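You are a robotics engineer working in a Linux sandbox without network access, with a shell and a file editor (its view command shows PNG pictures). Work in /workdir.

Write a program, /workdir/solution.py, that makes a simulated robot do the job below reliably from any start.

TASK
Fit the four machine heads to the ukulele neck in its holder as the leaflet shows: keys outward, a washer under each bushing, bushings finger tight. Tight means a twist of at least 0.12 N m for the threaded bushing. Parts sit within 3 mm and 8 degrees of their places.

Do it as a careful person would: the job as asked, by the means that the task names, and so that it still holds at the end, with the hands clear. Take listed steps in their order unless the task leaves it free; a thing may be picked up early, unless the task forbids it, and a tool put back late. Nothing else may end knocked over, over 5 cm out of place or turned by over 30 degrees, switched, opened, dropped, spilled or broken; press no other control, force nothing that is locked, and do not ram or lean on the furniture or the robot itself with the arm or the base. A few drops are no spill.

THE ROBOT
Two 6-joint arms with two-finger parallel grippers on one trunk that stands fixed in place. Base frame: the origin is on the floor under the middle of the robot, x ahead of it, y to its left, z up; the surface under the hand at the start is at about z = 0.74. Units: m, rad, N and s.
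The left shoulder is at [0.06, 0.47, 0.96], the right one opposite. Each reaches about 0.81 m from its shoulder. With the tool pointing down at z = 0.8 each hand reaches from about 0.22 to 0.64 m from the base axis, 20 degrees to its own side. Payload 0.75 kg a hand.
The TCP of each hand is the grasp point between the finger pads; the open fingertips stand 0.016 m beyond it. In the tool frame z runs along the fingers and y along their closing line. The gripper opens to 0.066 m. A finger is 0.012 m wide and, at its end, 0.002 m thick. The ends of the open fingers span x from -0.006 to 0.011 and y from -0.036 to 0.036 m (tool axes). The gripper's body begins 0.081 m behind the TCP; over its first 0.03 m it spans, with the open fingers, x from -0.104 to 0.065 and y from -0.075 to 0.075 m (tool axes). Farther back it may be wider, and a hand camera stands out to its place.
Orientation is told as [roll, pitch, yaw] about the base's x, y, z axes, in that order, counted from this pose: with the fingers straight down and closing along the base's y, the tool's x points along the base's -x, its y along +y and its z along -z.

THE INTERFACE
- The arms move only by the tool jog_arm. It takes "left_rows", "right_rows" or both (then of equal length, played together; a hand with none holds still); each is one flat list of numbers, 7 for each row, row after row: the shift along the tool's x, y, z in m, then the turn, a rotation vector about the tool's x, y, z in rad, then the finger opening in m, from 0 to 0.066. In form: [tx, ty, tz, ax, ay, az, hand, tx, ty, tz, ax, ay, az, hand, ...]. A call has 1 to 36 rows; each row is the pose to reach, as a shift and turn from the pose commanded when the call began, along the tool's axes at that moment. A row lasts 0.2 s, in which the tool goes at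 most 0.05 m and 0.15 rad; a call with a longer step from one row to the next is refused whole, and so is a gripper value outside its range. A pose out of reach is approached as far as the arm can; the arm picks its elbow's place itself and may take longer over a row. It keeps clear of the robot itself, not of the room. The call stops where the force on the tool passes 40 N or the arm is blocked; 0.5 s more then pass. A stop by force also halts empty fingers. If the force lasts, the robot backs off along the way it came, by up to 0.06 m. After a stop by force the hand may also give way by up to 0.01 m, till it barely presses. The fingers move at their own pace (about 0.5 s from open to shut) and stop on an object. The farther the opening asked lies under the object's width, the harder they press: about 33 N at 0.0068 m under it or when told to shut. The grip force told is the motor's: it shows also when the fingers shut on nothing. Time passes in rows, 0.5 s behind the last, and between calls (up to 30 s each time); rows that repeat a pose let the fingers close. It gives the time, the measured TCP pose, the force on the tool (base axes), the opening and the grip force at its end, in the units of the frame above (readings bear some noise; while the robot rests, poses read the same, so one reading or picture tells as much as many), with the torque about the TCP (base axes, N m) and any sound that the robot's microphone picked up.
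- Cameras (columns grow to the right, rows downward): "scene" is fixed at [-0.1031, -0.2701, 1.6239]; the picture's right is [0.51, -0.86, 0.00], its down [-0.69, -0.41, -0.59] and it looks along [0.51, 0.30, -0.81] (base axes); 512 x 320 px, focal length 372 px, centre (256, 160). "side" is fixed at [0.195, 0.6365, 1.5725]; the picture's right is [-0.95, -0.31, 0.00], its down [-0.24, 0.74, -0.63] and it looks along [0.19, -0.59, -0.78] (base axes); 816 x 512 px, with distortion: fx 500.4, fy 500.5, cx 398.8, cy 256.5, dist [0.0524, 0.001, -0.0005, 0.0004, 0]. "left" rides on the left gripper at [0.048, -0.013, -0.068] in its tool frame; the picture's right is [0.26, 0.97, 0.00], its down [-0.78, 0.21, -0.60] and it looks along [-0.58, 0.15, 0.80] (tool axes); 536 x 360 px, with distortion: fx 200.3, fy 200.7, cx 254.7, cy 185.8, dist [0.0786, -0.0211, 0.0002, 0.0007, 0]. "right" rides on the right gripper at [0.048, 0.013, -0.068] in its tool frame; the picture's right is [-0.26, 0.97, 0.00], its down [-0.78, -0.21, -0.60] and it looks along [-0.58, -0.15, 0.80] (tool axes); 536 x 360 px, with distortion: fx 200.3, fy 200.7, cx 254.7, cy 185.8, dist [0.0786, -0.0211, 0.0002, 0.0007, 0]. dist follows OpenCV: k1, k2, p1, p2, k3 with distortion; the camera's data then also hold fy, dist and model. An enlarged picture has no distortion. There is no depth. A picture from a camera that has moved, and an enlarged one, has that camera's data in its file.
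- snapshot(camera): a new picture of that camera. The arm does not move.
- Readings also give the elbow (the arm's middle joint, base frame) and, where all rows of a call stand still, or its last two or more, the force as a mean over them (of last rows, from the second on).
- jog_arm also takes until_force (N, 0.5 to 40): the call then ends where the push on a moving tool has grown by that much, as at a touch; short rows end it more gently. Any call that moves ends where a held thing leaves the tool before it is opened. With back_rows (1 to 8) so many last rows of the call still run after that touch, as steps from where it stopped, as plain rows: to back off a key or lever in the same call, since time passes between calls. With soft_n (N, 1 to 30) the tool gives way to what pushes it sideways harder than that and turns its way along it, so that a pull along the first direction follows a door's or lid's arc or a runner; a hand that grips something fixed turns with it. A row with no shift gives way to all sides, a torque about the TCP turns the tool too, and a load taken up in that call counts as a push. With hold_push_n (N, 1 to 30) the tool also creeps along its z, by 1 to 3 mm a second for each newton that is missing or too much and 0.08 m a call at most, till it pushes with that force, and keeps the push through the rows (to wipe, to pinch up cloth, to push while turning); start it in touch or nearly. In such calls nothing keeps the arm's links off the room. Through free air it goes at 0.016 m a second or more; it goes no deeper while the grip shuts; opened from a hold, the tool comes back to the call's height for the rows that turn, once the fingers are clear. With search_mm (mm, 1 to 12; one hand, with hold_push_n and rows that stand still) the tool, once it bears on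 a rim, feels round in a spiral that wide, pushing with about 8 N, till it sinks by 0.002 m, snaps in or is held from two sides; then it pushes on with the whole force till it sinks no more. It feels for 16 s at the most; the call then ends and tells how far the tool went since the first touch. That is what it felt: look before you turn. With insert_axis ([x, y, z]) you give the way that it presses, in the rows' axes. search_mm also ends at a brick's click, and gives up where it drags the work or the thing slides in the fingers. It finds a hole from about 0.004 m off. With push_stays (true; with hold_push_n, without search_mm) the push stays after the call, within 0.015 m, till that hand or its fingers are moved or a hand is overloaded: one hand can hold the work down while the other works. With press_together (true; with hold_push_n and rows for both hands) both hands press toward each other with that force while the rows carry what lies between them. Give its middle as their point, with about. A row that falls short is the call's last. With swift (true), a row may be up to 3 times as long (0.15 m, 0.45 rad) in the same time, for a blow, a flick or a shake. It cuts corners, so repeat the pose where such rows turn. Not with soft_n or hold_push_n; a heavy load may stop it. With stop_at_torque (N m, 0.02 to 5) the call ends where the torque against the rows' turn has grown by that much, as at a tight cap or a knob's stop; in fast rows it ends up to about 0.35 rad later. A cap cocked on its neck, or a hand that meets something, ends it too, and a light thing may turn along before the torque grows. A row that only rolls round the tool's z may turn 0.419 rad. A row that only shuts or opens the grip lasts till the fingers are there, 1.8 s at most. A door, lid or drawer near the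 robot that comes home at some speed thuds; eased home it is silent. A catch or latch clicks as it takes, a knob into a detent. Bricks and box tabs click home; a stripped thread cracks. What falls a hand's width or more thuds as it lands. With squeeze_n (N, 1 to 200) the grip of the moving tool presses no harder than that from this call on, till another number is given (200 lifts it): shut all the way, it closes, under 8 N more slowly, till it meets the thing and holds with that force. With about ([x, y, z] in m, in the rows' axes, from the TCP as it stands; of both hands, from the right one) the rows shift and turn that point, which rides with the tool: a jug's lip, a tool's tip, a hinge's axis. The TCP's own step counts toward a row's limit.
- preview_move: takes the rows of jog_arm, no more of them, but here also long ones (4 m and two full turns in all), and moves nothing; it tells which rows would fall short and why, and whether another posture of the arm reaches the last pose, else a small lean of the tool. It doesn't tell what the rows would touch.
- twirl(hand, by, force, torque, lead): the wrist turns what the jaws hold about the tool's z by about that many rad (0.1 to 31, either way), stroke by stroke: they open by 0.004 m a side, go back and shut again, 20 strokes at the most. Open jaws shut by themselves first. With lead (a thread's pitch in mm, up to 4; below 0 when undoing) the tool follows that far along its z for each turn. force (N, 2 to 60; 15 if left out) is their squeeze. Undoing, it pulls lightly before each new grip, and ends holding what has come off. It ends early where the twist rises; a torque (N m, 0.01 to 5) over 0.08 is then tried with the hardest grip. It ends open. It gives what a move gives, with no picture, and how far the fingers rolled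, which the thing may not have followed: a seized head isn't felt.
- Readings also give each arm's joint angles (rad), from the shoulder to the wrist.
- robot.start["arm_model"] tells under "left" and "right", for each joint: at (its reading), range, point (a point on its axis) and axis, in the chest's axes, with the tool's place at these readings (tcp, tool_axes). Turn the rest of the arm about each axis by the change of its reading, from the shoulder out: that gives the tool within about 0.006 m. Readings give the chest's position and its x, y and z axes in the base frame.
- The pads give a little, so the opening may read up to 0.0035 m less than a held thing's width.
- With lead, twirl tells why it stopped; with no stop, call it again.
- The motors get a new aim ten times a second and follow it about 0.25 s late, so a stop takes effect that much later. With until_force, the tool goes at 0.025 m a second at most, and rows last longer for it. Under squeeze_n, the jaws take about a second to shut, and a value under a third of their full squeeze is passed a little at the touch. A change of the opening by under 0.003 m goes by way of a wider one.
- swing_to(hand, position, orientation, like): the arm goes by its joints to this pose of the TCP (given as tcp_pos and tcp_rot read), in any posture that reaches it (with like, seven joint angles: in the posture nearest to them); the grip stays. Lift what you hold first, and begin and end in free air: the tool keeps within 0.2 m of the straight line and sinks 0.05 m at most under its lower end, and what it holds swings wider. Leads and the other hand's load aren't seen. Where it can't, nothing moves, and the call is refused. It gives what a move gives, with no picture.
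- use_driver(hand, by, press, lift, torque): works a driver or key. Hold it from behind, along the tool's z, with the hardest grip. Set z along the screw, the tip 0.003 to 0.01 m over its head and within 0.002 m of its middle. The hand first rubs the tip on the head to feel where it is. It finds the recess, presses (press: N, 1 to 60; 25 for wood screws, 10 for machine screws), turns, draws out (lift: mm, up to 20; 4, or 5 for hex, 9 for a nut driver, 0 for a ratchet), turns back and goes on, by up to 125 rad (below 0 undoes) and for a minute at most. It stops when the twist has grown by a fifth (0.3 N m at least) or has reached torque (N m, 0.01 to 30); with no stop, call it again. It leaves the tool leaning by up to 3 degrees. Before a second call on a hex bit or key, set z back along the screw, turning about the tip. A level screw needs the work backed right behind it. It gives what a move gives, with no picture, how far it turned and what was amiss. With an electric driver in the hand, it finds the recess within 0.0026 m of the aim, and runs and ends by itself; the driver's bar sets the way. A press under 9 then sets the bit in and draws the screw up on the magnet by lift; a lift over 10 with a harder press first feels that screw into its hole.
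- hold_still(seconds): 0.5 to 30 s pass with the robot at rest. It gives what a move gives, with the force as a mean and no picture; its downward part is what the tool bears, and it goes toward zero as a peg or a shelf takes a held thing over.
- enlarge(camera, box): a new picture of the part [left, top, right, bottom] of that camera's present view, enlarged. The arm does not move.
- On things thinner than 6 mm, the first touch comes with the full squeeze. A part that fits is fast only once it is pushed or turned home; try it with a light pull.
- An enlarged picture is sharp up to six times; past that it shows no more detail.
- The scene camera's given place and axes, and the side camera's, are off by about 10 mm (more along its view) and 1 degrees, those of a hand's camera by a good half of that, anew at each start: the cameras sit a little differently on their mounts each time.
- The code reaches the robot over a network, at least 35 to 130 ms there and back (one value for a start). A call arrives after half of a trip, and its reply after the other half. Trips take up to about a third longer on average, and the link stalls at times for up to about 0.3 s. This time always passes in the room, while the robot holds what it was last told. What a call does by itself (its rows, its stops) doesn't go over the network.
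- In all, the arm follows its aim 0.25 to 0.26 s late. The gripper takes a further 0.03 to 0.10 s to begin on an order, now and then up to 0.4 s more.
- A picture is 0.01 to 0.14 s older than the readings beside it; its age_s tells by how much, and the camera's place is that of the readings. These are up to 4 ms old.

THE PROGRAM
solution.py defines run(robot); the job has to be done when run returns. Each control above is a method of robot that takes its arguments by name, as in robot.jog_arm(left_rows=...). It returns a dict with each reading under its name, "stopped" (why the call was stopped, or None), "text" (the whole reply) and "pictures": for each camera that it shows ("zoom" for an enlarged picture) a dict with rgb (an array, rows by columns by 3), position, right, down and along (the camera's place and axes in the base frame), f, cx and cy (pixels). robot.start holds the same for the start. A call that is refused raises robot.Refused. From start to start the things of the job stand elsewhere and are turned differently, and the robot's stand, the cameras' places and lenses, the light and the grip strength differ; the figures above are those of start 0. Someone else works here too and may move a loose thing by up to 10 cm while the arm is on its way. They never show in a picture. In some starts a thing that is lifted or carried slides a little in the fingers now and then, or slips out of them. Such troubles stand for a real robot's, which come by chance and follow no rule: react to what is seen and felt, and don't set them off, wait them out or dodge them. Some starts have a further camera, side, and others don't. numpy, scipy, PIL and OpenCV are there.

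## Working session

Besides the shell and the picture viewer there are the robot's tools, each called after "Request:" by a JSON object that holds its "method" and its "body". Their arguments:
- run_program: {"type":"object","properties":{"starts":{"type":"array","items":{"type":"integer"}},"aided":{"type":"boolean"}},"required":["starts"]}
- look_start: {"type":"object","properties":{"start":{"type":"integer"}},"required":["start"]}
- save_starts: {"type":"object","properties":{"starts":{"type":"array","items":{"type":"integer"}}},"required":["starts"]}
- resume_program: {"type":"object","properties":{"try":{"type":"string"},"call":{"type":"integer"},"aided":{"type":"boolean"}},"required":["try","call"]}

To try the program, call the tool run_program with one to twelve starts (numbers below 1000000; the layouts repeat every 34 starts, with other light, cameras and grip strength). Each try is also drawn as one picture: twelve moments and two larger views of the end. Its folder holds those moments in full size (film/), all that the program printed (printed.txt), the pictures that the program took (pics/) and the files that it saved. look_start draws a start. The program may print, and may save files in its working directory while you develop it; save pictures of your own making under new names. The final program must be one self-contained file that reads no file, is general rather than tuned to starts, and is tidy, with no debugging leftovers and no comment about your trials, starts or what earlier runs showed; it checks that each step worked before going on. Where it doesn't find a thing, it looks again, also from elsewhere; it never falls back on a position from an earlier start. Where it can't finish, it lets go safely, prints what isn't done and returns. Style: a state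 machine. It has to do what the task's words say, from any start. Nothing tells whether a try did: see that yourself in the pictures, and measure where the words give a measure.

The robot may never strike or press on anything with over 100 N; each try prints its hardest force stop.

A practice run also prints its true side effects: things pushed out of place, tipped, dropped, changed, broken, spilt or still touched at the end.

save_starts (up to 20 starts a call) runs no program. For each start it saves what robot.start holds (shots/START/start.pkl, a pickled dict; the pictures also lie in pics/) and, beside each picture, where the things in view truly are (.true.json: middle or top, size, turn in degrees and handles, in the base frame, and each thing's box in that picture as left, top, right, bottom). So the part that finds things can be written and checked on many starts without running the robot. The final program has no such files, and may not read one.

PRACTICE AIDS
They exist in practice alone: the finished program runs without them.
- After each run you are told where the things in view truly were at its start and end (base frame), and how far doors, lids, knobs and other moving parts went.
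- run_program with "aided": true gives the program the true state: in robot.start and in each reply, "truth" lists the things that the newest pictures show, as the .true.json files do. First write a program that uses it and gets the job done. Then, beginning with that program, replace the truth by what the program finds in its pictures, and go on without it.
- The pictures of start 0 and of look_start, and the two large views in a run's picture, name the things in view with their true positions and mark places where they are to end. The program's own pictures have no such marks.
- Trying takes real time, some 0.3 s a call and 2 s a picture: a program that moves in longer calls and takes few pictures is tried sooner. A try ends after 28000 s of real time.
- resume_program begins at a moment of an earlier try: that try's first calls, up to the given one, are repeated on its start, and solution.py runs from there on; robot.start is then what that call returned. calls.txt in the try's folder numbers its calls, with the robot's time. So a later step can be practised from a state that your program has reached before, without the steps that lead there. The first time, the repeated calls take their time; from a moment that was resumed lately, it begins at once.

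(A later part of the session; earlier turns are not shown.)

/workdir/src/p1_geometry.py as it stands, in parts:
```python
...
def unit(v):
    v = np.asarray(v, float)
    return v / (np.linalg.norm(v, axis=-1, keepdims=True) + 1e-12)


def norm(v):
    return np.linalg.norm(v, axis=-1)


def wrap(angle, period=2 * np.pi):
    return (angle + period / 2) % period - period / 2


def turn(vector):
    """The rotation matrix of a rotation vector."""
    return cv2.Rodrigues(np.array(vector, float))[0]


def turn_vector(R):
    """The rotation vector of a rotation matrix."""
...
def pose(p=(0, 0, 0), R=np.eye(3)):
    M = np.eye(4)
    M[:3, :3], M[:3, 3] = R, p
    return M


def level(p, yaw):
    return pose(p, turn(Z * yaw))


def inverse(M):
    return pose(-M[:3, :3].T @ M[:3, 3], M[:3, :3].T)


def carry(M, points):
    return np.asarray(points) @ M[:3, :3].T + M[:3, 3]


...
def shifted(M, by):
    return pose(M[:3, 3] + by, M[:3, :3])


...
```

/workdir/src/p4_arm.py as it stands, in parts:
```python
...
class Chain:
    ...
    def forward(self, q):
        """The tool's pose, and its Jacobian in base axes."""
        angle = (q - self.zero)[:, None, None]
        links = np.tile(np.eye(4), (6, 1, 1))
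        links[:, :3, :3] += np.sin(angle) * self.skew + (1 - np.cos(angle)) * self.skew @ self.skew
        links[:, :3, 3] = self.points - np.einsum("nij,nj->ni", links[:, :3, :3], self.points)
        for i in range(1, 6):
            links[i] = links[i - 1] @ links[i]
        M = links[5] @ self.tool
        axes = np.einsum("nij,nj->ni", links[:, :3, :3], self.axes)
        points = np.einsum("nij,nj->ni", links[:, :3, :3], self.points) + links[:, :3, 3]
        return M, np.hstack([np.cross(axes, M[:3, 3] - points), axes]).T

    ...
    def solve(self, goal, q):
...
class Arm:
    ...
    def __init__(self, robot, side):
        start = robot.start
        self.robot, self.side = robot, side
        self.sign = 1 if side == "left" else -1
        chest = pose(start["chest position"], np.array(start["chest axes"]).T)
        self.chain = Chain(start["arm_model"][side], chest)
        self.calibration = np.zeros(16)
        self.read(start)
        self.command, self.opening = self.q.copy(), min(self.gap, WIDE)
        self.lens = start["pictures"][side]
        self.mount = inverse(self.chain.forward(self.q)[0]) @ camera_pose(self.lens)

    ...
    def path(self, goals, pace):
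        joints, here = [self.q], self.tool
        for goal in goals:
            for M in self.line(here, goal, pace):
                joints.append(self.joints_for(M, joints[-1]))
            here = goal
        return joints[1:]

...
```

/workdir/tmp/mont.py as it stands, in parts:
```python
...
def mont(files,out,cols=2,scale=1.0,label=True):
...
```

```bash
cd /workdir; cat tmp/nest2.py tmp/nest3.py tmp/cal0.py tmp/head.py tmp/mont.py tmp/f2.py; ls runs/007_start0 runs/007_start0/pics | head -40; cat shots/0/pics/000_scene.true.json | head -c 2500
```

```text
import sys; sys.path[:0]=['/workdir/dev','/workdir/tmp']
from v0 import *
from mont import mont
def model(p):
    a,b,px,py,pa,pb=p[:6]
    return np.vstack([poly(rect(0,0,a,b),0,20)]+[poly(rect(i*px,j*py,pa,pb),0,8) for i in(-1,1) for j in(-1,1)])
p=np.array([52,40,27,23,15.4,12.4])/1000; S=model(p)
out={}
for s,N in {0:[0.462,0.0165],3:[0.45,0.07],6:[0.44,0.01],14:[0.455,0.02]}.items():
    D=pickle.load(open(f'runs/006_start{s}/log.pkl','rb')); res=[]; ims=[]
    W={h:T(rv([0,0,-np.pi/2]),[*N,0.766]) for h in('left','right')}; first={'left':1,'right':1}
    for l in D['log']:
        if 'pic' not in l: continue
        v=View(l['pic']); h=l['cam']
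        im=v.im; blue=((im[...,2]-im[...,0])>0.12).astype(np.float32); wood=((im[...,0]-im[...,2])>0.4).astype(np.float32); sc=cv2.GaussianBlur(blue-wood,(0,0),2)
        g=np.mgrid[-62:62:3.,-50:50:3.].reshape(2,-1).T/1000; ins=(abs(g)<p[:2]).all(1)&~(abs(abs(g)-p[2:4])<p[4:6]).all(1); G=np.c_[g,0*g[:,0]]
        best=(-1e9,)
        for yaw in np.radians(np.arange(-14,15,3.5) if first[h] else [-3,0,3]):
          for dz in (-.01,0,.01):
            for dx in np.arange(-24,25,3)/1000:
                M=inv(v.T)@W[h]@T(rv([0,0,yaw]),[dx,0,dz]); dy=np.arange(-24,25,3)/1000
                uv=v.px(ap(M,G[None]+dy[:,None,None]*[0,1,0])).astype(np.float32)
                q=cv2.remap(sc,uv[...,0],uv[...,1],cv2.INTER_NEAREST)@(ins*2-1.); i=q.argmax()
                if q[i]>best[0]: best=(q[i],M@T(p=[0,dy[i],0]))
        M,n=fit(v,best[1],S,[12,10,8,6,4,3,2,2,1.5,1.5])
        if n>80: W[h]=T(rv([0,0,lg((v.T@M)[:3,:3])[2]]),(v.T@M)[:3,3]); first[h]=0
        res.append((l,M,n)); ims.append(draw(v,M,S))
    print(s,[r[2] for r in res]); out[s]=(D['model'],res)
    if s==0: mont(ims[:12],'tmp/m.png',4,0.75)
pickle.dump(out,open('tmp/nestfits.pkl','wb'))
import sys; sys.path[:0]=['/workdir/dev','/workdir/tmp']
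from v0 import *
from mont import mont
out=pickle.load(open('tmp/nestfits.pkl','rb'))
def make(p,cnt):
    a,b,px,py,pa,pb,t,A,B,cy,r1,r2,A2,cx=p/1000
    return Shape([prism(rect(0,0,a,b),-t,0,[prism(rect(i*px,j*py,pa,pb),-t,0) for i in(-1,1) for j in(-1,1)]),prism(rect((A-A2)/2,0,(A+A2)/2,B),-t-.018,-t,rims='u')],0.004,cnt,
       np.vstack([lines(at(ring(r,24,(i*cx,j*cy)),-t)) for i in(-1,1) for j in (-1,1) for r in (r1,r2)]))
p=[52,40,27,23,15.4,12.4,5,73,80,60.4,11.6,10.6,72,27]
R=[r for s in out for r in out[s][1] if r[2]>110][::2]
V=[View(r[0]['pic']) for r in R]
p,Ms,sh=ba(make,p,V,[r[1] for r in R],[5,4,3,3,2,2,2,1.5,1.5,1.5,1.5],fixed=[2]); print(p)
mont([draw(v,M,sh.S[sh.seen(M)]) for v,M in list(zip(V,Ms))[:6]],'tmp/m.png',3,1)
o2={}
for s in out:
    o2[s]=[]
    for l,M,n in out[s][1]:
        v=View(l['pic']); 
        for k in range(2): M,n=fit(v,M,sh.S[sh.seen(M)],[4,3,2,1.5,1.5])
        o2[s].append((l['cam'],l['r'],v.T,M,n,l['cmd']))
    o2[s]=(out[s][0],o2[s])
pickle.dump(o2,open('tmp/nestposes.pkl','wb'))
import sys; sys.path[:0]=['/workdir/dev','/workdir/tmp']
from v0 import *
from ex import Kin,JI
from scipy.optimize import least_squares
def calib(s,h):
    model,R=pickle.load(open('tmp/nestposes.pkl','rb'))[s]; K=Kin(model[h]); rows=[]
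    for c,r,Tc,M,n,cmd in R:
        if c!=h or n<230: continue
        Tt=toolT(r,h); rows.append((K.ik(Tt[:3,3],Tt[:3,:3],np.array(r[h+'_joint angles'])[JI]),Tt,inv(Tt)@Tc,M))
    X0=rows[0][2]
    def res(x):
        W=T(rv([0,0,x[3]]),x[:3]); X=X0@ex6(x[4:10]); o=[]
        for q,Tt,_,M in rows:
            p,Rr=K.fk(q+x[10:16]); E=lg6(inv(W)@T(Rr,p)@X@M); o.append(np.r_[E[:3]*1000,np.degrees(E[3:])*2])
        return np.r_[np.ravel(o),x[4:7]/0.01,x[7:10]/0.02,x[10:]/0.2,(x[:2]-[0.460,0.020])*300]
    x=least_squares(res,np.r_[0.46,0.02,0.764,-np.pi/2,np.zeros(12)],loss='soft_l1',x_scale=0.01,max_nfev=15).x
    print(h,x[:3]*1000,np.degrees(x[3]),x[4:7]*1000,np.degrees(x[7:]))
    return K,X0,x
out={}
C={h:calib(0,h) for h in ('left','right')}
L=pickle.load(open('runs/007_start0/log.pkl','rb'))['log']
for l in L:
    if 'pic' not in l: continue
    h=l['cam']; K,X0,x=C[h]; v=View(l['pic']); Tt=v.T@inv(X0); q=K.ik(Tt[:3,3],Tt[:3,:3],np.array(l['r'][h+'_joint angles'])[JI]); p,R=K.fk(q+x[10:16])
    out.setdefault(l['tag'],[]).append((l['pic'],T(R,p)@X0@ex6(x[4:10]),T(R,p),l['r'][h+'_finger_gap'],h))
pickle.dump(out,open('tmp/views7.pkl','wb'))
import sys; sys.path[:0]=['/workdir/dev','/workdir/tmp']
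from v0 import *
from mont import mont
D=pickle.load(open('tmp/views7.pkl','rb'))['head'][:6]
V=[View(d[0]) for d in D]
def tri(obs):
    A=0;b=0
    for k,(u,w) in obs.items():
        v=V[k]; u-=536*(k%3); w-=357*(k//3); d=D[k][1][:3,:3]@unit([(u-v.cx)/v.f,(w-v.cy)/v.f,1]); Q=np.eye(3)-np.outer(d,d); A=A+Q; b=b+Q@D[k][1][:3,3]
    return np.linalg.solve(A,b)
top=tri({0:(328,157),1:(792,117),2:(1405,274),3:(365,609),4:(820,552),5:(1396,627)}); print(top*1000)
key=tri({0:(203,250),2:(1225,146),3:(203,555),5:(1205,458)}); print((key-top)*1000)
yaw=np.arctan2(*(key-top)[1::-1]); W=T(rv([0,0,yaw]),top-[0,0,.05]); print(np.degrees(yaw))
Rx=lambda P:P[:,[2,0,1]]
def make(p,cnt):
    a,b,r,hb,rc,hc,rp,hp,rk,hk,rt,rs,zs,zk0,zk1,k0,w0,k1,w1,k2,w2,k3,w3=p/1000
    key=[(k0,-w0),(k1,-w1),(k2,-w2),(k3,-w3),(k3,w3),(k2,w2),(k1,w1),(k0,w0)]
    return Shape([prism(rrect(a,b,r),0,hb),prism(ring(rc),hb,hc,rims='u'),prism(ring(rp),hc,hp,rims=''),prism(ring(rk),hk-.001,hk,rims=''),prism(ring(rk),hk,.05,top=ring(rt),rims='u'),
      Loft(Rx(at(ring(rs,16,(0,zs)),a)),Rx(at(ring(rs,16,(0,zs)),k0)),rims=''),prism(key,zk0,zk1)],0.0015,cnt)
p=[12,15,5,17,5.8,23,4.5,40,4.5,48,3.2,2.1,9.5,7,12,27,3.5,36,11,42,10.5,46,4]
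Ms=[inv(d[1])@W for d in D]
p,Ms,sh=ba(make,p,V,Ms,[8,8,6,6,5,4,4,3,3,3,2,2,2],fixed=[7,9],extra=1e7)
print(dict(zip('a,b,r,hb,rc,hc,rp,hp,rk,hk,rt,rs,zs,zk0,zk1,k0,w0,k1,w1,k2,w2,k3,w3'.split(','),np.round(p,2).tolist())))
print([(d[1]@M)[:3,3]*1000 for d,M in zip(D,Ms)])
mont([draw(v,M,sh.S[sh.seen(M)]) for v,M in list(zip(V,Ms))[:6]],'tmp/m.png',3,1)
import sys, numpy as np, cv2
def mont(files,out,cols=2,scale=1.0,label=True):
    ims=[]
    for f in files:
        im=cv2.imread(f) if isinstance(f,str) else f
        if scale!=1: im=cv2.resize(im,None,fx=scale,fy=scale,interpolation=cv2.INTER_AREA if scale<1 else cv2.INTER_CUBIC)
        if label and isinstance(f,str): cv2.putText(im,f.split('/')[-1][:-4],(3,14),0,0.45,(0,255,255),1)
        ims.append(im)
    h=max(i.shape[0] for i in ims); w=max(i.shape[1] for i in ims)
    rows=(len(ims)+cols-1)//cols
    M=np.zeros((rows*h,cols*w,3),np.uint8)
    for k,i in enumerate(ims): M[k//cols*h:k//cols*h+i.shape[0],k%cols*w:k%cols*w+i.shape[1]]=i
    cv2.imwrite(out,M)
if __name__=='__main__':
    mont(sys.argv[4:],sys.argv[1],int(sys.argv[2]),float(sys.argv[3]))
import sys; sys.path[:0]=['/workdir/dev','/workdir/tmp']
from v0 import *
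from mont import mont
D=pickle.load(open('tmp/views7.pkl','rb'))['fing']
def tri(obs):
    A=0;b=0
    for k,s,u,w in obs:
        d=D[k]; v=View(d[0]); C=inv(d[2])@d[1]; r=C[:3,:3]@unit([(u-v.cx)/v.f,(w-v.cy)/v.f,1]); Q=np.eye(3)-np.outer(r,r); A=A+Q; b=b+Q@(C[:3,3]-[0,s*d[3]/2,0])
    return np.linalg.solve(A,b)*1000
print(tri([(1,-1,17,172),(5,-1,110,151),(9,-1,186,131),(1,1,444,67),(5,1,335,94),(9,1,251,114)]))
print(tri([(1,-1,47,221),(5,-1,131,200),(9,-1,207,182),(1,1,448,130),(5,1,344,155)]))
# finger shape
def finger(p,s,g):
    x0,x1,zt,t,x2,x3,t2,y0,y1=p/1000
    def r(a,b,c,d,z):
        c,d=sorted((s*(g/2+c),s*(g/2+d))); return at([(a,c),(b,c),(b,d),(a,d)],z)
    return Loft(r(x2,x3,y1,t2,-0.015),r(x0,x1,y0,t,zt))
from scipy.optimize import least_squares
for h,ks in (('right',[1,3,5,7,2,4]),('left',[13,15,17,19,14,16])):
    p=np.array([-3,8,16,1.5,-13,18,10,0,0.]); x=np.zeros(2)
    V=[View(D[k][0]) for k in ks]
    for reach in (10,8,6,4,3,2,2):
        obs=[]
        for k,v in zip(ks,V):
            M=inv(D[k][1])@D[k][2]; mk=lambda p,g=D[k][3]:[finger(p,s,g) for s in(-1,1)]
            sh=Shape(mk(p),0.001); C=inv(M)[:3,3]; P=sh.S[:,:3]
            ok=sh.seen(M)&((((C-P)*sh.n1).sum(1)>0)^(((C-P)*sh.n2).sum(1)>0))&(P[:,2]>-0.012); uv,n=proj(v,M,sh.S); ok&=inside(v,uv)
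            off,st=v.find(uv[ok],n[ok],reach); obs.append((v,M,mk,sh.counts,ok,n[ok],(uv[ok]*n[ok]).sum(1)+off,st>0.04))
        f=lambda z:np.r_[np.concatenate([((v.px(ap(M@T(rv([0,0,z[10]/1000]),[0,z[9]/1000,0]),Shape(mk(z[:9]),1,c).S[ok,:3]))*n).sum(1)-t)*w for v,M,mk,c,ok,n,t,w in obs]),(z[:9]-p)*0.3]
        o=least_squares(f,np.r_[p,x],loss='cauchy',f_scale=reach/3,max_nfev=4); p,x=o.x[:9],o.x[9:]
    print(h,p,x,np.mean(abs(o.fun)<0.7))
    if h=='right': ims=[]
    for (v,M,mk,c,ok,n,t,w) in obs[::2]: ims.append(draw(v,M@T(rv([0,0,x[1]/1000]),[0,x[0]/1000,0]),Shape(mk(p),1,c).S[ok]))
mont(ims,'tmp/m.png',3,1)
runs/007_start0:
calls.txt
film
film.png
log.pkl
pics
printed.txt
solution.py

runs/007_start0/pics:
000_left.json
000_left.png
000_right.json
000_right.png
000_scene.json
000_scene.png
000_side.json
000_side.png
004_zoom.json
004_zoom.png
006_zoom.json
006_zoom.png
009_zoom.json
009_zoom.png
011_zoom.json
011_zoom.png
014_zoom.json
014_zoom.png
016_zoom.json
016_zoom.png
019_zoom.json
019_zoom.png
021_zoom.json
021_zoom.png
023_zoom.json
023_zoom.png
025_zoom.json
025_zoom.png
028_zoom.json
028_zoom.png
{"time_s": 0.0, "things": [{"name": "machine head", "centre": [0.552, -0.104, 0.765], "size": [0.03, 0.058, 0.05], "yaw": -102.0, "tilt": 0, "foot_top_z": [0.74, 0.79], "box": [313, 148, 332, 166]}, {"name": "machine head", "centre": [0.383, 0.256, 0.765], "size": [0.03, 0.058, 0.05], "yaw": 158.0, "tilt": 0, "foot_top_z": [0.74, 0.79], "box": [178, 133, 195, 154]}, {"name": "machine head", "centre": [0.485, -0.185, 0.765], "size": [0.03, 0.058, 0.05], "yaw": -84.0, "tilt": 0, "foot_top_z": [0.74, 0.79], "box": [331, 175, 347, 196]}, {"name": "machine head", "centre": [0.467, -0.115, 0.765], "size": [0.03, 0.058, 0.05], "yaw": -118.0, "tilt": 0, "foot_top_z":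 [0.74, 0.79], "box": [303, 171, 324, 188]}, {"name": "bass ukulele neck", "centre": [0.294, 0.169, 0.754], "size": [0.446, 0.082, 0.028], "yaw": -89.0, "tilt": 0, "foot_top_z": [0.74, 0.768], "box": [124, 140, 267, 227]}, {"name": "washer", "centre": [0.265, -0.133, 0.759], "size": [0.021, 0.021, 0.002], "yaw": -90.0, "tilt": 0, "foot_top_z": [0.758, 0.76], "box": [281, 235, 289, 243]}, {"name": "washer", "centre": [0.265, -0.178, 0.759], "size": [0.021, 0.021, 0.002], "yaw": -90.0, "tilt": 0, "foot_top_z": [0.758, 0.76], "box": [297, 244, 306, 252]}, {"name": "washer", "centre": [0.265, -0.223, 0.759], "size": [0.021, 0.021, 0.002], "yaw": -90.0, "tilt": 0, "foot_top_z": [0.758, 0.76], "box": [314, 253, 323, 261]}, {"name": "washer", "centre": [0.265, -0.268, 0.759], "size": [0.021, 0.021, 0.002], "yaw": -90.0, "tilt": 0, "foot_top_z": [0.758, 0.76], "box": [332, 262, 341, 271]}, {"name": "threaded bushing", "centre": [0.534, -0.233, 0.747], "size": [0.017, 0.02, 0.014], "yaw": 40.0, "tilt": 0, "foot_top_z": [0.74, 0.753], "box": [360, 175, 367, 183]}, {"name": "threaded bushing", "centre": [0.553, -0.181, 0.747], "size": [0.017, 0.02, 0.014], "yaw": 40.0, "tilt": 0, "foot_top_z": [0.74, 0.753], "box": [345, 163, 352, 170]}, {"name": "threaded bushing", "centre": [0.208, -0.115, 0.747], "size": [0.017, 0.02, 0.014], "yaw": -159.0, "tilt": 0, "foot_top_z": [0.74, 0.753]}, {"name": "threaded bushing", "centre": [0.382, -0.086, 0.747], "size": [0.017, 0.02, 0.014], "yaw": -115.0, "tilt": 0, "foot_top_z": [0.74, 0.753], "box": [287, 193, 294, 201]}, {"name": "washer board", "centre": [0.29, -0.2, 0.749], "size": [0.18, 0.11, 0.018], "yaw": -90.0, "tilt": 0, "foot_top_z": [0.74, 0.758], "box": [271, 212, 357, 285]}]}
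```

View /workdir/start0/pics/000_side.png

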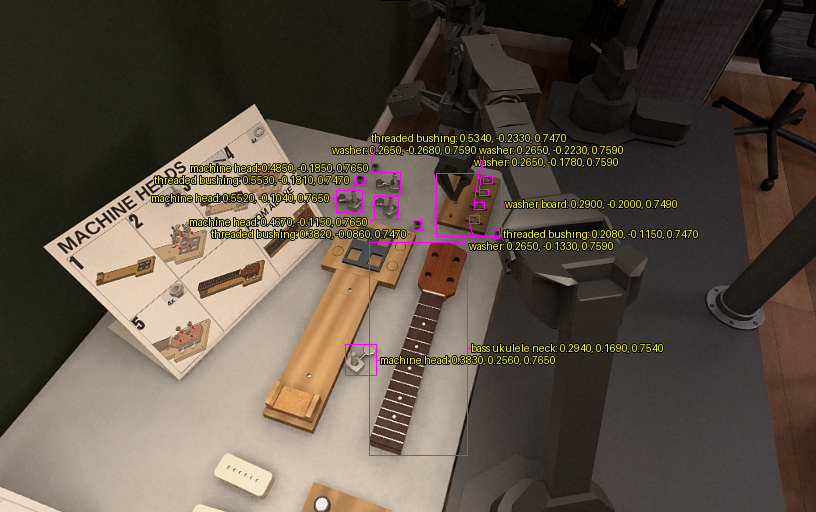

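```bash
cd /workdir; cat > tmp/s1.py <<'E'
import sys; sys.path[:0]=['/workdir/dev','/workdir/tmp']
from v0 import *
from mont import mont
D=pickle.load(open('tmp/views7.pkl','rb')); print({k:len(v) for k,v in D.items()})
L=[D['head'][0],D['head'][3],D['head'][4],D['bush'][0],D['bush'][3],D['bush'][6],D['washer'][0],D['washer'][3],D['board'][0],D['fing'][0],D['hstock'][0],D['cradle'][0]]
mont([d[0]['rgb'][...,::-1].copy() for d in L],'tmp/m.png',3,1)
E
python3 tmp/s1.py
```

```text
{'head': 8, 'bush': 8, 'washer': 8, 'board': 3, 'fing': 24, 'hstock': 4, 'neckmid': 4, 'heel': 4, 'cradle': 4, 'holder': 4}
```

View /workdir/tmp/m.png

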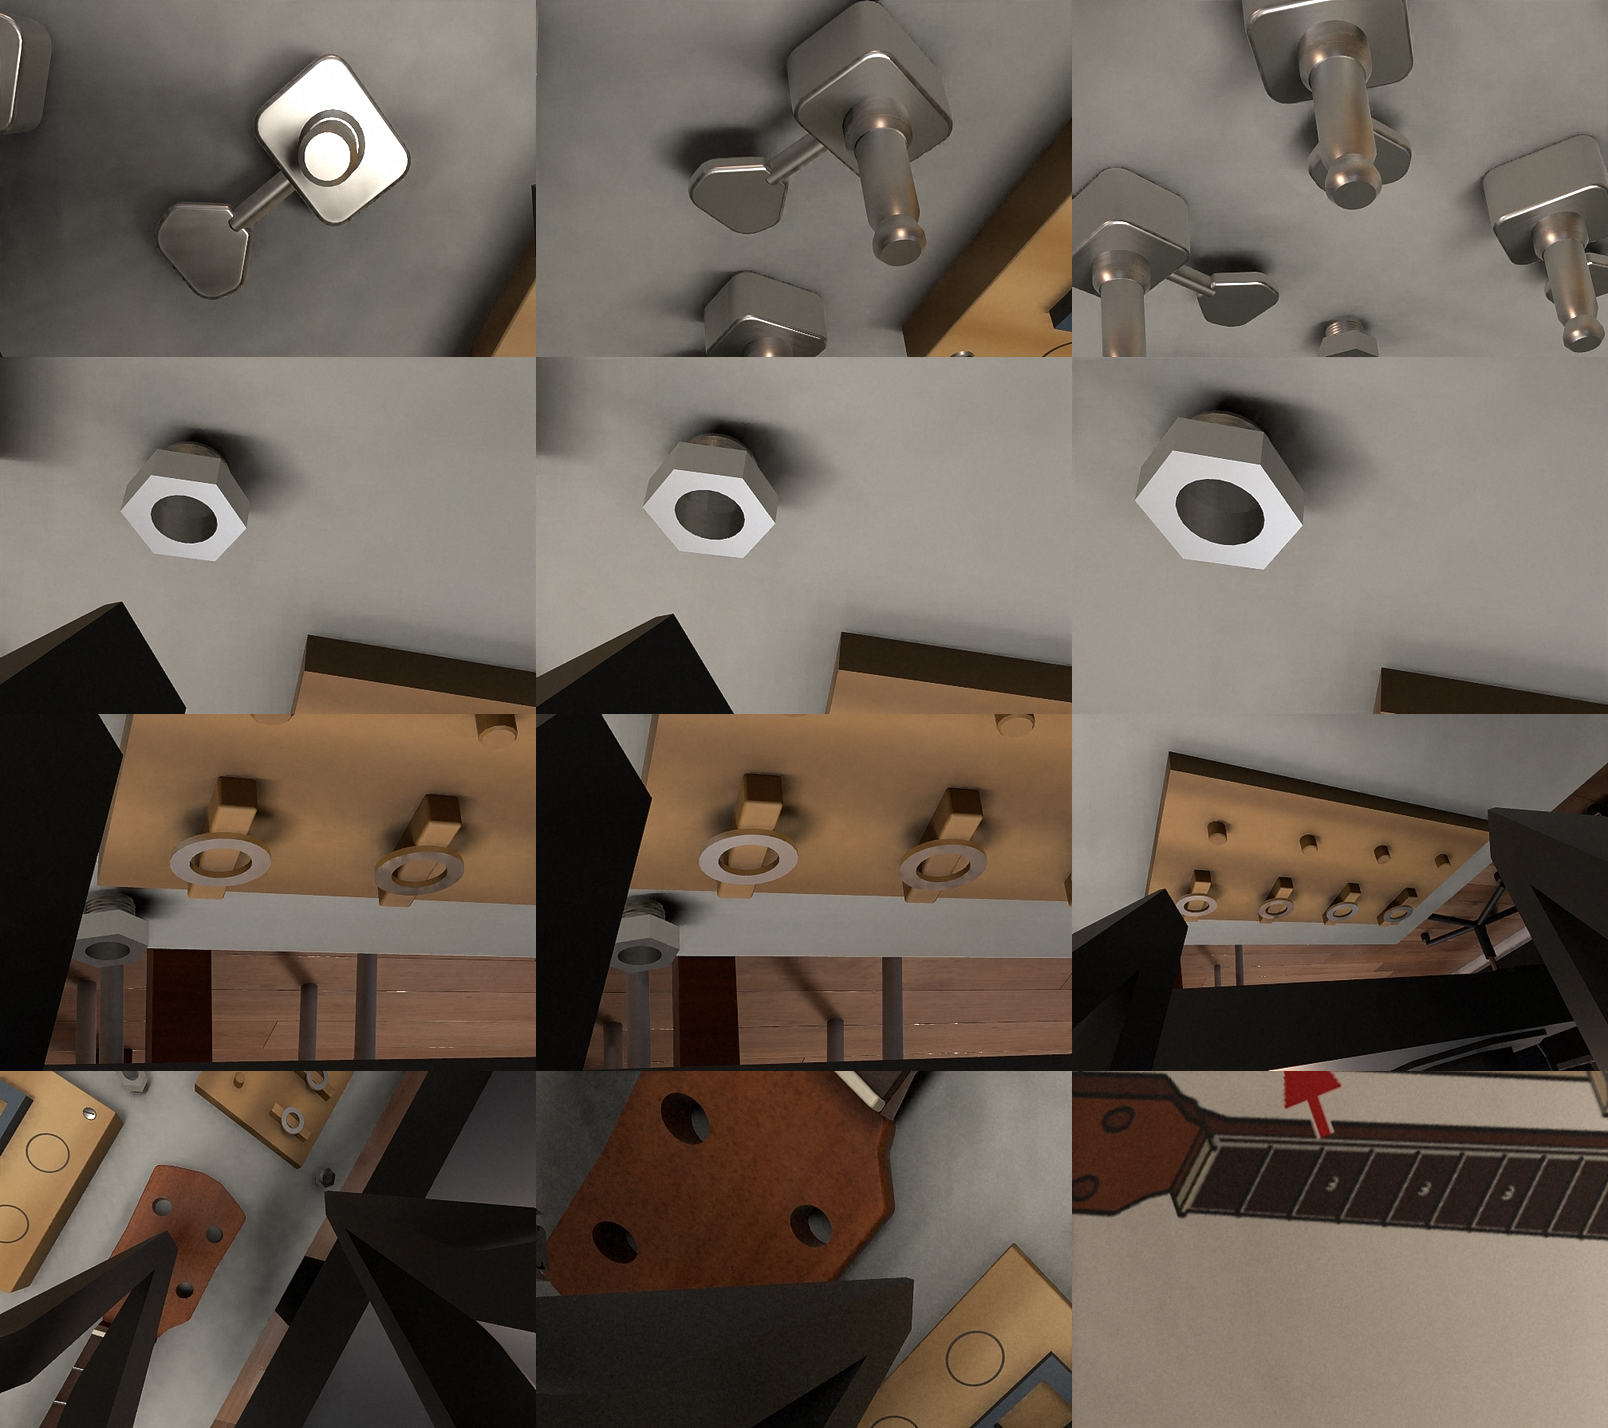

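```bash
cd /workdir; cat > src/p2_shapes.py <<'E'
# ---------------------------------------------------------------------------------------------
# Shapes: sets of edges that can be looked for in a picture. Outlines are given in millimetres.
# ---------------------------------------------------------------------------------------------


def ring(radius, middle=(0, 0), corners=24):
    angles = np.arange(corners) * 2 * np.pi / corners
    return np.c_[np.cos(angles), np.sin(angles)] * radius * (1 + (4 / corners ** 2) * (corners > 6)) + middle


def box(x0, x1, y0, y1):
    return np.array([(x0, y0), (x1, y0), (x1, y1), (x0, y1)], float)


def oblong(a, b, middle=(0, 0), radius=0.0):
    corners = box(radius - a, a - radius, radius - b, b - radius) + middle
    if not radius:
        return corners
    return np.vstack([corner + radius * np.c_[np.cos(t), np.sin(t)] for k, corner in enumerate(corners)
                      for t in [(np.linspace(0, 1, 5) + k + 2) * np.pi / 2]])


def mirrored(half):
    """The outline of a thing that is the same on both sides of its x axis."""
    half = np.array(half, float)
    return np.vstack([half * [1, -1], half[::-1][half[::-1, 1] > 0]])


def at(outline, z):
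    return np.c_[outline, np.broadcast_to(z, len(outline))] * MM


def drawn(points, closed=True):
    """Edges that are seen from anywhere above: start, end, both faces' normals and smoothness."""
    edges = np.c_[points, np.roll(points, -1, 0), np.tile([0, 0, 1, 0, 0, 1, 0], (len(points), 1))]
    return edges if closed else edges[:-1]


class Solid:
    """A convex body between two outlines, with holes through it and the rims that show."""

    def __init__(self, lower, upper, holes=(), rims=("lower", "upper")):
        self.lower, self.upper, self.holes, self.rims = lower, upper, holes, rims
        self.corners = np.vstack([lower, upper])
        self.sides = unit(np.cross(np.roll(lower, -1, 0) - lower, upper - lower) * 1e6)
        spokes = upper - upper.mean(0)
        self.top = unit(np.cross(spokes, np.roll(spokes, -1, 0)).sum(0) * 1e6)
        self.normals = np.vstack([self.sides, self.top, -self.top])
        self.offsets = (self.normals @ self.corners.T).max(1)

    def edges(self, hollow=False):
        sides, one = -self.sides if hollow else self.sides, np.ones((len(self.lower), 1))
        edges = [np.c_[rim, np.roll(rim, -1, 0), sides, one * face, 0 * one]
                 for name, rim, face in (("lower", self.lower, -self.top), ("upper", self.upper, self.top))
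                 if name in self.rims]
        if not hollow:
            before = np.roll(sides, 1, 0)
            edges.append(np.c_[self.lower, self.upper, sides, before, (sides * before).sum(1) > 0.85])
        return np.vstack(edges + [hole.edges(True) for hole in self.holes])

    def span(self, points, eye):
        along = (eye - points) @ self.normals.T
        share = (self.offsets - points @ self.normals.T) / np.where(abs(along) < 1e-12, 1e-12, along)
        return np.where(along < 0, share, -9).max(1), np.where(along >= 0, share, 9).min(1)

    def hides(self, points, eye):
        enter, leave = self.span(points, eye)
        enter = np.maximum(enter, 0)
        hidden = (enter + 1e-3 < leave) & (enter < 1)
        for hole in self.holes:
            first, last = hole.span(points, eye)
            hidden &= (first > enter + 1e-3) | (last < leave - 1e-3)
        return hidden


def prism(outline, z0, z1, holes=(), rims=("lower", "upper"), top=None):
    return Solid(at(outline, z0), at(outline if top is None else top, z1), holes, rims)


class Shape:
    """Points along the edges of some solids, and along further lines, some millimetres apart."""

    def __init__(self, solids, lines=(), step=1.5):
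        self.solids, self.cache = solids, {}
        edges = np.vstack([solid.edges() for solid in solids] + list(lines))
        runs = edges[:, 3:6] - edges[:, :3]
        counts = np.maximum(1, np.round(norm(runs) / (step * MM))).astype(int)
        index = np.repeat(np.arange(len(edges)), counts)
        self.index, self.share = index, np.concatenate([(np.arange(n) + 0.5) / n for n in counts])
        self.points = edges[index, :3] + runs[index] * self.share[:, None]
        self.tangents, self.lengths = unit(runs[index]), (norm(runs) / counts)[index]
        self.faces, self.smooth = edges[index, 6:12].reshape(-1, 2, 3), edges[index, 12] > 0
        self.corners = np.vstack([edges[:, :3], edges[:, 3:6]])
        self.middle = (self.corners.min(0) + self.corners.max(0)) / 2
        self.size = norm(self.corners - self.middle).max()

    def seen(self, eye):
        """The indices of the points that show from a place in the shape's frame."""
        facing = np.einsum("nij,nj->ni", self.faces, eye - self.points) > 0
        index = np.flatnonzero(np.where(self.smooth, facing.sum(1) == 1, facing.any(1)))
        lifted = self.points[index] + 0.15 * MM * unit(self.faces[index].sum(1))
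        return index[~np.any([solid.hides(lifted, eye) for solid in self.solids], 0)]

    def sketch(self, eye, count=110):
        """Some of the seen points, spread evenly; near places share one answer."""
        key = tuple(np.round(unit(eye - self.middle) * 8))
        if key not in self.cache:
            index = self.seen(self.middle + unit(key) * norm(eye - self.middle))
            total = np.cumsum(self.lengths[index])
            self.cache[key] = index[np.searchsorted(total, (np.arange(count) + 0.5) / count * total[-1])]
        return self.cache[key]


E
cat > src/p2b_things.py <<'E'
# Each thing's origin lies on its underside; the holder's and the neck's amid the four posts.
POSTS = np.array([(27, 23), (27, -23), (-27, 23), (-27, -23)], float)
PLATE, NEST = 18.0, 24.0
UPPER = ("upper",)

HOLDER = Shape(
    [prism(oblong(52, 40.5), PLATE, NEST, [prism(oblong(15.36, 12.38, post), PLATE, NEST) for post in POSTS]),
     prism(box(-70.3, 74.5, -79.5, 79.5), 0, PLATE, rims=UPPER)],
    [drawn(at(ring(11.8, post * [1, 60.25 / 23]), PLATE)) for post in POSTS], step=3)


def hand_solids(gap):
    """The fingers and the gripper's body in the tool frame."""
    solids = [prism(box(-104, 30, -75, 75), -111, -81)]
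    for side in (-1, 1):
        def section(x0, x1, y0, y1, z):
            return at(box(x0, x1, *sorted(side * (gap / MM / 2 + np.array([y0, y1])))), z)
        knuckle = section(-12.2, 14.7, 2.9, 15.6, -15)
        solids += [Solid(knuckle, section(-1.4, 8.5, 0, 1.7, 16)), Solid(section(-35, 28, 3, 42, -81), knuckle)]
    return solids


E
cat > src/p3_vision.py <<'E'
# ---------------------------------------------------------------------------------------------
# Vision
# ---------------------------------------------------------------------------------------------


def camera_pose(picture):
    u, _, v = np.linalg.svd(np.array([picture["right"], picture["down"], picture["along"]]).T)
    return pose(picture["position"], u @ v)


def sample(image, pixels):
    pixels = pixels.astype(np.float32)
    return cv2.remap(image, pixels[..., 0], pixels[..., 1], cv2.INTER_LINEAR, borderMode=cv2.BORDER_REPLICATE)


def slopes(image):
    return [cv2.Sobel(image, -1, *order, scale=1 / 8) for order in ((1, 0), (0, 1))]


class View:
    """An undistorted picture with its camera's pose and the things that stand in its way."""

    def __init__(self, picture, camera, blockers=()):
        self.rgb, self.f, self.camera = picture["rgb"], picture["f"], camera
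        self.centre = np.array([picture["cx"], picture["cy"]]) - 0.5
        self.size = np.array(self.rgb.shape[1::-1])
        self.blockers, self.cache = list(blockers), {}

    def image(self, blur):
        return cv2.GaussianBlur(np.log(self.rgb.astype(np.float32) + 12), (0, 0), blur)

    def gradient(self, blur):
        """The slopes of the log colours, scaled to a step's height, and the level of their noise."""
        if blur not in self.cache:
            field = np.dstack(slopes(self.image(blur))) * np.float32(2.5 * np.hypot(blur, 0.7))
            self.cache = {blur: (field, np.quantile(norm(field[::5, ::5]), 0.35))}
        return self.cache[blur]

    def hidden(self, points):
        hidden = np.zeros(len(points), bool)
        for solids, M in self.blockers:
            local, eye = carry(inverse(M), points), carry(inverse(M), self.camera[:3, 3])
            for solid in solids:
                hidden |= solid.hides(local, eye)
        return hidden

    def pixels(self, points):
        P = carry(inverse(self.camera), points)
        return self.f * P[..., :2] / np.maximum(P[..., 2:], 1e-4) + self.centre

    def shows(self, points, border=4):
        pixels = self.pixels(points)
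        return ((pixels > border) & (pixels < self.size - border)).all(-1) & ~self.hidden(points)

    def edges(self, shape, M, reach):
        """For each seen point of a shape: its Jacobian, the way to the nearest edge, a weight."""
        index = shape.seen(carry(inverse(M), self.camera[:3, 3]))
        index = index[self.shows(carry(M, shape.points[index]))]
        if len(index) < 4:
            return np.zeros((0, 6)), np.zeros(0), np.zeros(0), np.zeros(0)
        points = carry(M, shape.points[index])
        pixels = self.pixels(points)
        along = unit(self.pixels(points + 1e-4 * shape.tangents[index] @ M[:3, :3].T) - pixels)
        across = along[:, ::-1] * [1, -1]
        scale = carry(inverse(self.camera), points)[:, 2] / self.f
        wide = max(reach / np.median(scale), 1.5)
        field, noise = self.gradient(1.0 if wide < 7 else 1.8)
        steps = np.linspace(-1, 1, 2 * int(min(2 * wide, 16)) + 3) * (wide + 0.5)
        line = pixels[:, None] + across[:, None] * steps[:, None]
        slope = sum(sample(field, line + along[:, None] * k) for k in (-2, 0, 2)).reshape(*line.shape, 3) / 3
        strength = norm(np.einsum("nkdc,nd->nkc", slope, across))
        skew = norm(np.einsum("nkdc,nd->nkc", slope, along))
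        floor = 0.012 + 1.2 * noise
        peaks = (strength > np.roll(strength, 1, 1)) & (strength >= np.roll(strength, -1, 1))
        merit = peaks * (skew < 0.45 * strength) * np.clip(strength / floor - 1, 0, None)
        merit = (merit / (merit + 2))[:, 1:-1]
        rows = np.arange(len(index))
        best = (merit * np.exp(-(steps[1:-1] / wide) ** 2)).argmax(1)
        a, b, c = (strength[rows, best + k] for k in range(3))
        offset = steps[best + 1] + (steps[1] - steps[0]) * np.clip((a - c) / np.minimum(a - 2 * b + c, -1e-9) / 2, -1, 1)
        normal = np.c_[across, -(across * (pixels - self.centre)).sum(1) / self.f] @ self.camera[:3, :3].T
        return (np.c_[normal, np.cross(points - M[:3, 3], normal)], offset * scale,
                np.minimum(3 * merit[rows, best], 1), shape.lengths[index])


class Fit:
    """A shape's pose, refined on the edges in some views.

    spread says how far the first guess may be off, along and about the given axes.
    """

    def __init__(self, views, shape, guess, spread, reaches, axes=np.eye(3)):
        both = np.kron(np.eye(2), axes)
        prior = both @ np.diag(1 / np.square(spread)) @ both.T
        M = guess
        for reach in np.array(reaches) * MM:
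            J, offset, found, length = map(np.concatenate, zip(*(view.edges(shape, M, reach) for view in views)))
            off = np.r_[M[:3, 3] - guess[:3, 3], turn_vector(M[:3, :3] @ guess[:3, :3].T)]
            step = np.zeros(6)
            for width in (0.8, 0.55, 0.4, 0.3):
                miss = (offset - J @ step) / (width * reach)
                weight = found * length / (1 + miss ** 2) ** 2 / (4 * MM * (0.3 * reach) ** 2)
                self.information = J.T * weight @ J
                step = np.linalg.solve(self.information + prior, J.T @ (weight * offset) - prior @ off)
            M = pose(M[:3, 3] + step[:3], turn(step[3:]) @ M[:3, :3])
        self.pose, self.length = M, length.sum()
        self.quality = (found * length * (abs(offset - J @ step) < 0.5 * reach)).sum() / (self.length + 1e-9)
        self.doubt = np.sqrt(np.diag(np.linalg.inv(self.information + prior)))


class Plan:
    """A view's edges, sorted by direction, on a level grid of squares at some height."""

    CELL = 20

    def __init__(self, view, low, high, z, grain):
        self.view, self.low, self.z, self.grain = view, np.array(low), z, grain
        self.counts = np.ceil((np.array(high) - low) / grain).astype(int)
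        self.pad = 90
        grid = np.dstack(np.meshgrid(*(np.arange(-self.pad, n + self.pad) for n in self.counts)))
        points = np.dstack([grid * grain + low, np.full(grid.shape[:2], z)])
        coarse = points[2::4, 2::4]
        self.open = view.shows(coarse.reshape(-1, 3), 1).reshape(coarse.shape[:2]).astype(np.uint8)
        self.open = cv2.resize(self.open, None, fx=4, fy=4, interpolation=cv2.INTER_NEAREST)
        self.open = cv2.erode(np.pad(self.open, (0, 4))[:grid.shape[0], :grid.shape[1]], np.ones((5, 5)))
        if not self.open.any():
            return
        fine = view.f * grain / np.median(norm(points[self.open > 0] - view.camera[:3, 3]))
        image = cv2.GaussianBlur(sample(view.image(max(0.5, 0.45 * fine)), view.pixels(points)), (0, 0), 0.6)
        gx, gy = slopes(image)
        angle = np.arctan2(2 * (gx * gy).sum(2), (gx * gx - gy * gy).sum(2)) / 2
        strength, step = np.sqrt((gx * gx + gy * gy).sum(2)), np.dstack([np.cos(angle), np.sin(angle)])
        ahead, behind = (sample(strength, grid + self.pad + step * k) for k in (1, -1))
        sharp = strength - np.minimum(*(sample(strength, grid + self.pad + step * k) for k in (2.5, -2.5)))
        floor = 0.004 + np.quantile(strength[self.open > 0], 0.35)
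        edge = (strength >= np.maximum(ahead, behind)) * self.open * np.clip(sharp / floor / 2.5 - 0.3, 0, 1)
        maps = []
        for k in range(8):
            near = np.clip(1.7 - abs(wrap(angle - k * np.pi / 8, np.pi)) / (np.pi / 12), 0, 1)
            maps.append(cv2.GaussianBlur(cv2.dilate((edge * near).astype(np.float32), np.ones((3, 3))), (0, 0), 0.8))
        maps = np.array(maps)
        self.maps = np.round(100 * (maps - 0.7 * maps.mean(0) - 0.3 * np.roll(maps, 4, 0))).astype(np.int8)
        self.busy = cv2.blur(edge.astype(np.float32), (21, 21))

    def cast(self, points):
        """The squares in which the camera sees these points."""
        eye = self.view.camera[:3, 3]
        flat = eye[:2] + (points[..., :2] - eye[:2]) * (eye[2] - self.z) / np.maximum(eye[2] - points[..., 2:], 0.01)
        return (flat - self.low) / self.grain + self.pad

    def scan(self, shape, rests, least):
        """Each cell's best match, as (score, pose); rests are the poses to try round the origin."""
        matches = []
        if not self.open.any():
            return matches
        windows = np.lib.stride_tricks.sliding_window_view(self.maps, (2 * self.CELL,) * 2, (1, 2))
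        limit = np.array(windows.shape[2:0:-1]) - 1
        for cell in itertools.product(*(range(0, n, 2 * self.CELL) for n in self.counts)):
            x, y = np.array(cell) + self.pad
            region = np.s_[y:y + 2 * self.CELL, x:x + 2 * self.CELL]
            if (self.busy[region] * self.open[region]).max() < 0.025:
                continue
            middle = np.r_[(np.array(cell) + self.CELL) * self.grain + self.low, 0]
            best = least, None
            for rest in rests:
                M = shifted(rest, middle)
                index = shape.sketch((self.view.camera[:3, 3] - M[:3, 3]) @ M[:3, :3])
                points = carry(M, shape.points[index])
                squares = self.cast(points)
                along = self.cast(points + 1e-4 * shape.tangents[index] @ M[:3, :3].T) - squares
                bins = np.round(np.arctan2(along[:, 1], along[:, 0]) * 8 / np.pi + 4).astype(int) % 8
                corner = np.clip(np.round(squares).astype(int) - self.CELL, 0, limit)
                scores = windows[bins, corner[:, 1], corner[:, 0]].sum(0, dtype=np.int16)
                row, column = divmod(scores.argmax(), 2 * self.CELL)
                score = scores[row, column] / 65 / len(index)
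                if score > best[0]:
                    best = score, shifted(M, np.array([column - self.CELL, row - self.CELL, 0]) * self.grain)
            if best[1] is not None:
                matches.append(best)
        return sorted(matches, key=lambda match: -match[0])


def spun(rest, yaws):
    return [level((0, 0, 0), yaw) @ rest for yaw in yaws]


E
python3 - <<'E'
import pickle
s=pickle.load(open('/workdir/shots/0/start.pkl','rb'))
print(s['arm_model']['left'])
import json,glob,numpy as np
for k in range(20):
    s=pickle.load(open(f'/workdir/shots/{k}/start.pkl','rb'))
    print(k,s['left_tcp_pos'],s['left_tcp_rot'],s['right_tcp_pos'],s['right_tcp_rot'],s['left_finger_gap'],s['pictures']['left']['rgb'].shape,round(s['pictures']['left']['f']),list(s['pictures']),np.round(s['pictures']['scene']['position'],2))
E
```

```text
{'at': [1.07425, 0.39654, 0.0, 1.07931, 0.00017, 1.68232, 1.06867], 'range': [[-3.05433, 3.05433], [-1.81514, 1.22173], [0.0, 0.0], [0.03491, 3.10669], [-3.05433, 3.05433], [-1.8326, 2.19911], [-3.05433, 3.05433]], 'point': [[0.06, 0.47, -0.048], [0.06, 0.47, 0.0], [0.06, 0.47, 0.0], [0.1414, 0.3198, 0.2537], [0.2362, 0.1448, 0.2727], [0.2836, 0.0572, 0.2822], [0.2828, 0.0588, 0.1774]], 'axis': [[0.0, 0.0, -1.0], [0.8793, 0.4764, 0.0], [0.0, 0.0, 0.0], [0.8793, 0.4764, 0.0], [-0.4742, 0.8753, -0.0948], [0.8793, 0.4763, -0.0001], [0.008, -0.0145, 0.9999]], 'slides': [False, False, False, False, False, False, False], 'tcp': [0.2821, 0.0601, 0.0824], 'tool_axes': [[-1.0, 0.0048, 0.0073], [0.0049, 0.9999, 0.0144], [-0.0072, 0.0145, -0.9999]]}
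0 [0.2821, 0.0602, 1.0425] [0.014, 0.007, -0.006] [0.3615, -0.3024, 1.0011] [-0.007, 0.01, 0.003] 0.0659 (360, 536, 3) 200 ['scene', 'right', 'left', 'side'] [-0.1  -0.27  1.62]
1 [0.3323, 0.1183, 1.0063] [0.012, 0.01, -0.004] [0.3621, -0.2076, 1.0319] [-0.009, 0.01, 0.004] 0.066 (360, 536, 3) 200 ['scene', 'right', 'left', 'side'] [ 0.44 -0.64  1.36]
2 [0.3514, -0.0086, 0.9636] [0.016, 0.01, -0.005] [0.3928, -0.389, 1.082] [-0.004, 0.011, -0.003] 0.066 (360, 536, 3) 200 ['scene', 'right', 'left', 'side'] [ 0.77 -0.23  1.64]
3 [0.3493, 0.0462, 1.0227] [0.014, 0.011, -0.005] [0.3422, -0.2389, 1.0575] [-0.007, 0.012, 0.002] 0.0659 (360, 536, 3) 200 ['scene', 'right', 'left', 'side'] [-0.22 -0.35  1.41]
4 [0.3848, 0.1589, 0.9657] [0.011, 0.012, -0.004] [0.3583, -0.2126, 1.0587] [-0.007, 0.012, 0.002] 0.066 (360, 536, 3) 200 ['scene', 'right', 'left', 'side'] [-0.21 -0.38  1.41]
5 [0.3427, 0.083, 1.027] [0.014, 0.011, -0.005] [0.3906, -0.2621, 1.0303] [-0.007, 0.014, 0.002] 0.0659 (360, 536, 3) 200 ['scene', 'right', 'left', 'side'] [ 0.24 -0.72  1.4 ]
6 [0.3433, 0.077, 0.9647] [0.014, 0.01, -0.005] [0.3784, -0.2634, 1.0534] [-0.009, 0.011, 0.004] 0.0659 (360, 536, 3) 200 ['scene', 'right', 'left', 'side'] [-0.27 -0.5   1.37]
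7 [0.26, 0.1271, 1.093] [0.014, 0.009, -0.004] [0.2682, -0.1061, 1.0801] [-0.014, 0.007, -0.002] 0.066 (360, 536, 3) 200 ['scene', 'right', 'left', 'side'] [ 0.73 -0.27  1.63]
8 [0.2781, 0.0781, 1.0536] [0.016, 0.007, -0.003] [0.3046, -0.1792, 1.0758] [-0.014, 0.009, 0.004] 0.066 (360, 536, 3) 200 ['scene', 'right', 'left', 'side'] [ 0.32 -0.46  1.61]
9 [0.3254, 0.1373, 1.0047] [0.012, 0.01, -0.004] [0.3673, -0.1981, 1.0434] [-0.01, 0.012, 0.002] 0.066 (360, 536, 3) 200 ['scene', 'right', 'left', 'side'] [ 0.03 -0.35  1.66]
10 [0.3489, 0.0485, 0.9872] [0.016, 0.009, -0.005] [0.4401, -0.3063, 1.0135] [-0.005, 0.014, 0.002] 0.066 (360, 536, 3) 200 ['scene', 'right', 'left', 'side'] [0.17 0.1  1.78]
11 [0.3491, 0.0436, 0.9642] [0.016, 0.01, -0.003] [0.3415, -0.2414, 1.0864] [-0.009, 0.011, 0.002] 0.066 (360, 536, 3) 200 ['scene', 'right', 'left', 'side'] [0.08 0.93 1.06]
12 [0.319, 0.1518, 1.0358] [0.012, 0.009, -0.004] [0.3666, -0.1988, 1.0402] [-0.01, 0.012, 0.004] 0.0659 (360, 536, 3) 200 ['scene', 'right', 'left', 'side'] [ 0.19 -0.77  1.76]
13 [0.3459, 0.0663, 1.0081] [0.014, 0.009, -0.004] [0.4136, -0.3299, 1.0456] [-0.003, 0.012, 0.004] 0.066 (360, 536, 3) 200 ['scene', 'right', 'left', 'side'] [ 0.18 -0.75  1.36]
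14 [0.3427, 0.0795, 0.9653] [0.012, 0.011, -0.003] [0.3516, -0.2257, 1.0546] [-0.011, 0.011, 0.0] 0.066 (360, 536, 3) 200 ['scene', 'right', 'left', 'side'] [-0.11 -0.39  1.59]
15 [0.3489, 0.0435, 0.964] [0.016, 0.011, -0.003] [0.3695, -0.287, 0.991] [-0.009, 0.011, 0.003] 0.066 (360, 536, 3) 200 ['scene', 'right', 'left', 'side'] [-0.01 -0.32  1.57]
16 [0.3514, 0.0056, 0.9639] [0.014, 0.01, -0.005] [0.4251, -0.3615, 0.9976] [-0.005, 0.012, 0.0] 0.0661 (360, 536, 3) 200 ['scene', 'right', 'left', 'side'] [-0.14  0.68  1.29]
17 [0.3356, 0.1075, 1.0025] [0.012, 0.012, -0.004] [0.3672, -0.1973, 1.0044] [-0.011, 0.012, 0.004] 0.066 (360, 536, 3) 200 ['scene', 'right', 'left', 'side'] [ 0.22 -0.65  1.42]
18 [0.3267, 0.1344, 1.0221] [0.012, 0.009, -0.003] [0.3282, -0.1301, 1.0039] [-0.012, 0.009, 0.005] 0.066 (360, 536, 3) 200 ['scene', 'right', 'left', 'side'] [ 0.78 -0.19  1.62]
19 [0.3432, 0.0806, 0.9655] [0.014, 0.009, -0.005] [0.3992, -0.2683, 0.9948] [-0.007, 0.012, 0.002] 0.066 (360, 536, 3) 200 ['scene', 'right', 'left', 'side'] [ 0.77 -0.2   1.63]
```

```bash
cd /workdir; ls -la src; wc -l src/*; tail -5 src/p3_vision.py
```

```text
total 48
drwxr-xr-x 2 agent agent  4096 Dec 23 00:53 .
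drwxr-xr-x 9 agent agent  4096 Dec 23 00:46 ..
-rw-r--r-- 1 agent agent  2235 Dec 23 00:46 p1_geometry.py
-rw-r--r-- 1 agent agent  5477 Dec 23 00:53 p2_shapes.py
-rw-r--r-- 1 agent agent   976 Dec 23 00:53 p2b_things.py
-rw-r--r-- 1 agent agent  9891 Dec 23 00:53 p3_vision.py
-rw-r--r-- 1 agent agent 11521 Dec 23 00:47 p4_arm.py
   91 src/p1_geometry.py
  113 src/p2_shapes.py
   22 src/p2b_things.py
  186 src/p3_vision.py
  245 src/p4_arm.py
  657 total

def spun(rest, yaws):
    return [level((0, 0, 0), yaw) @ rest for yaw in yaws]
```

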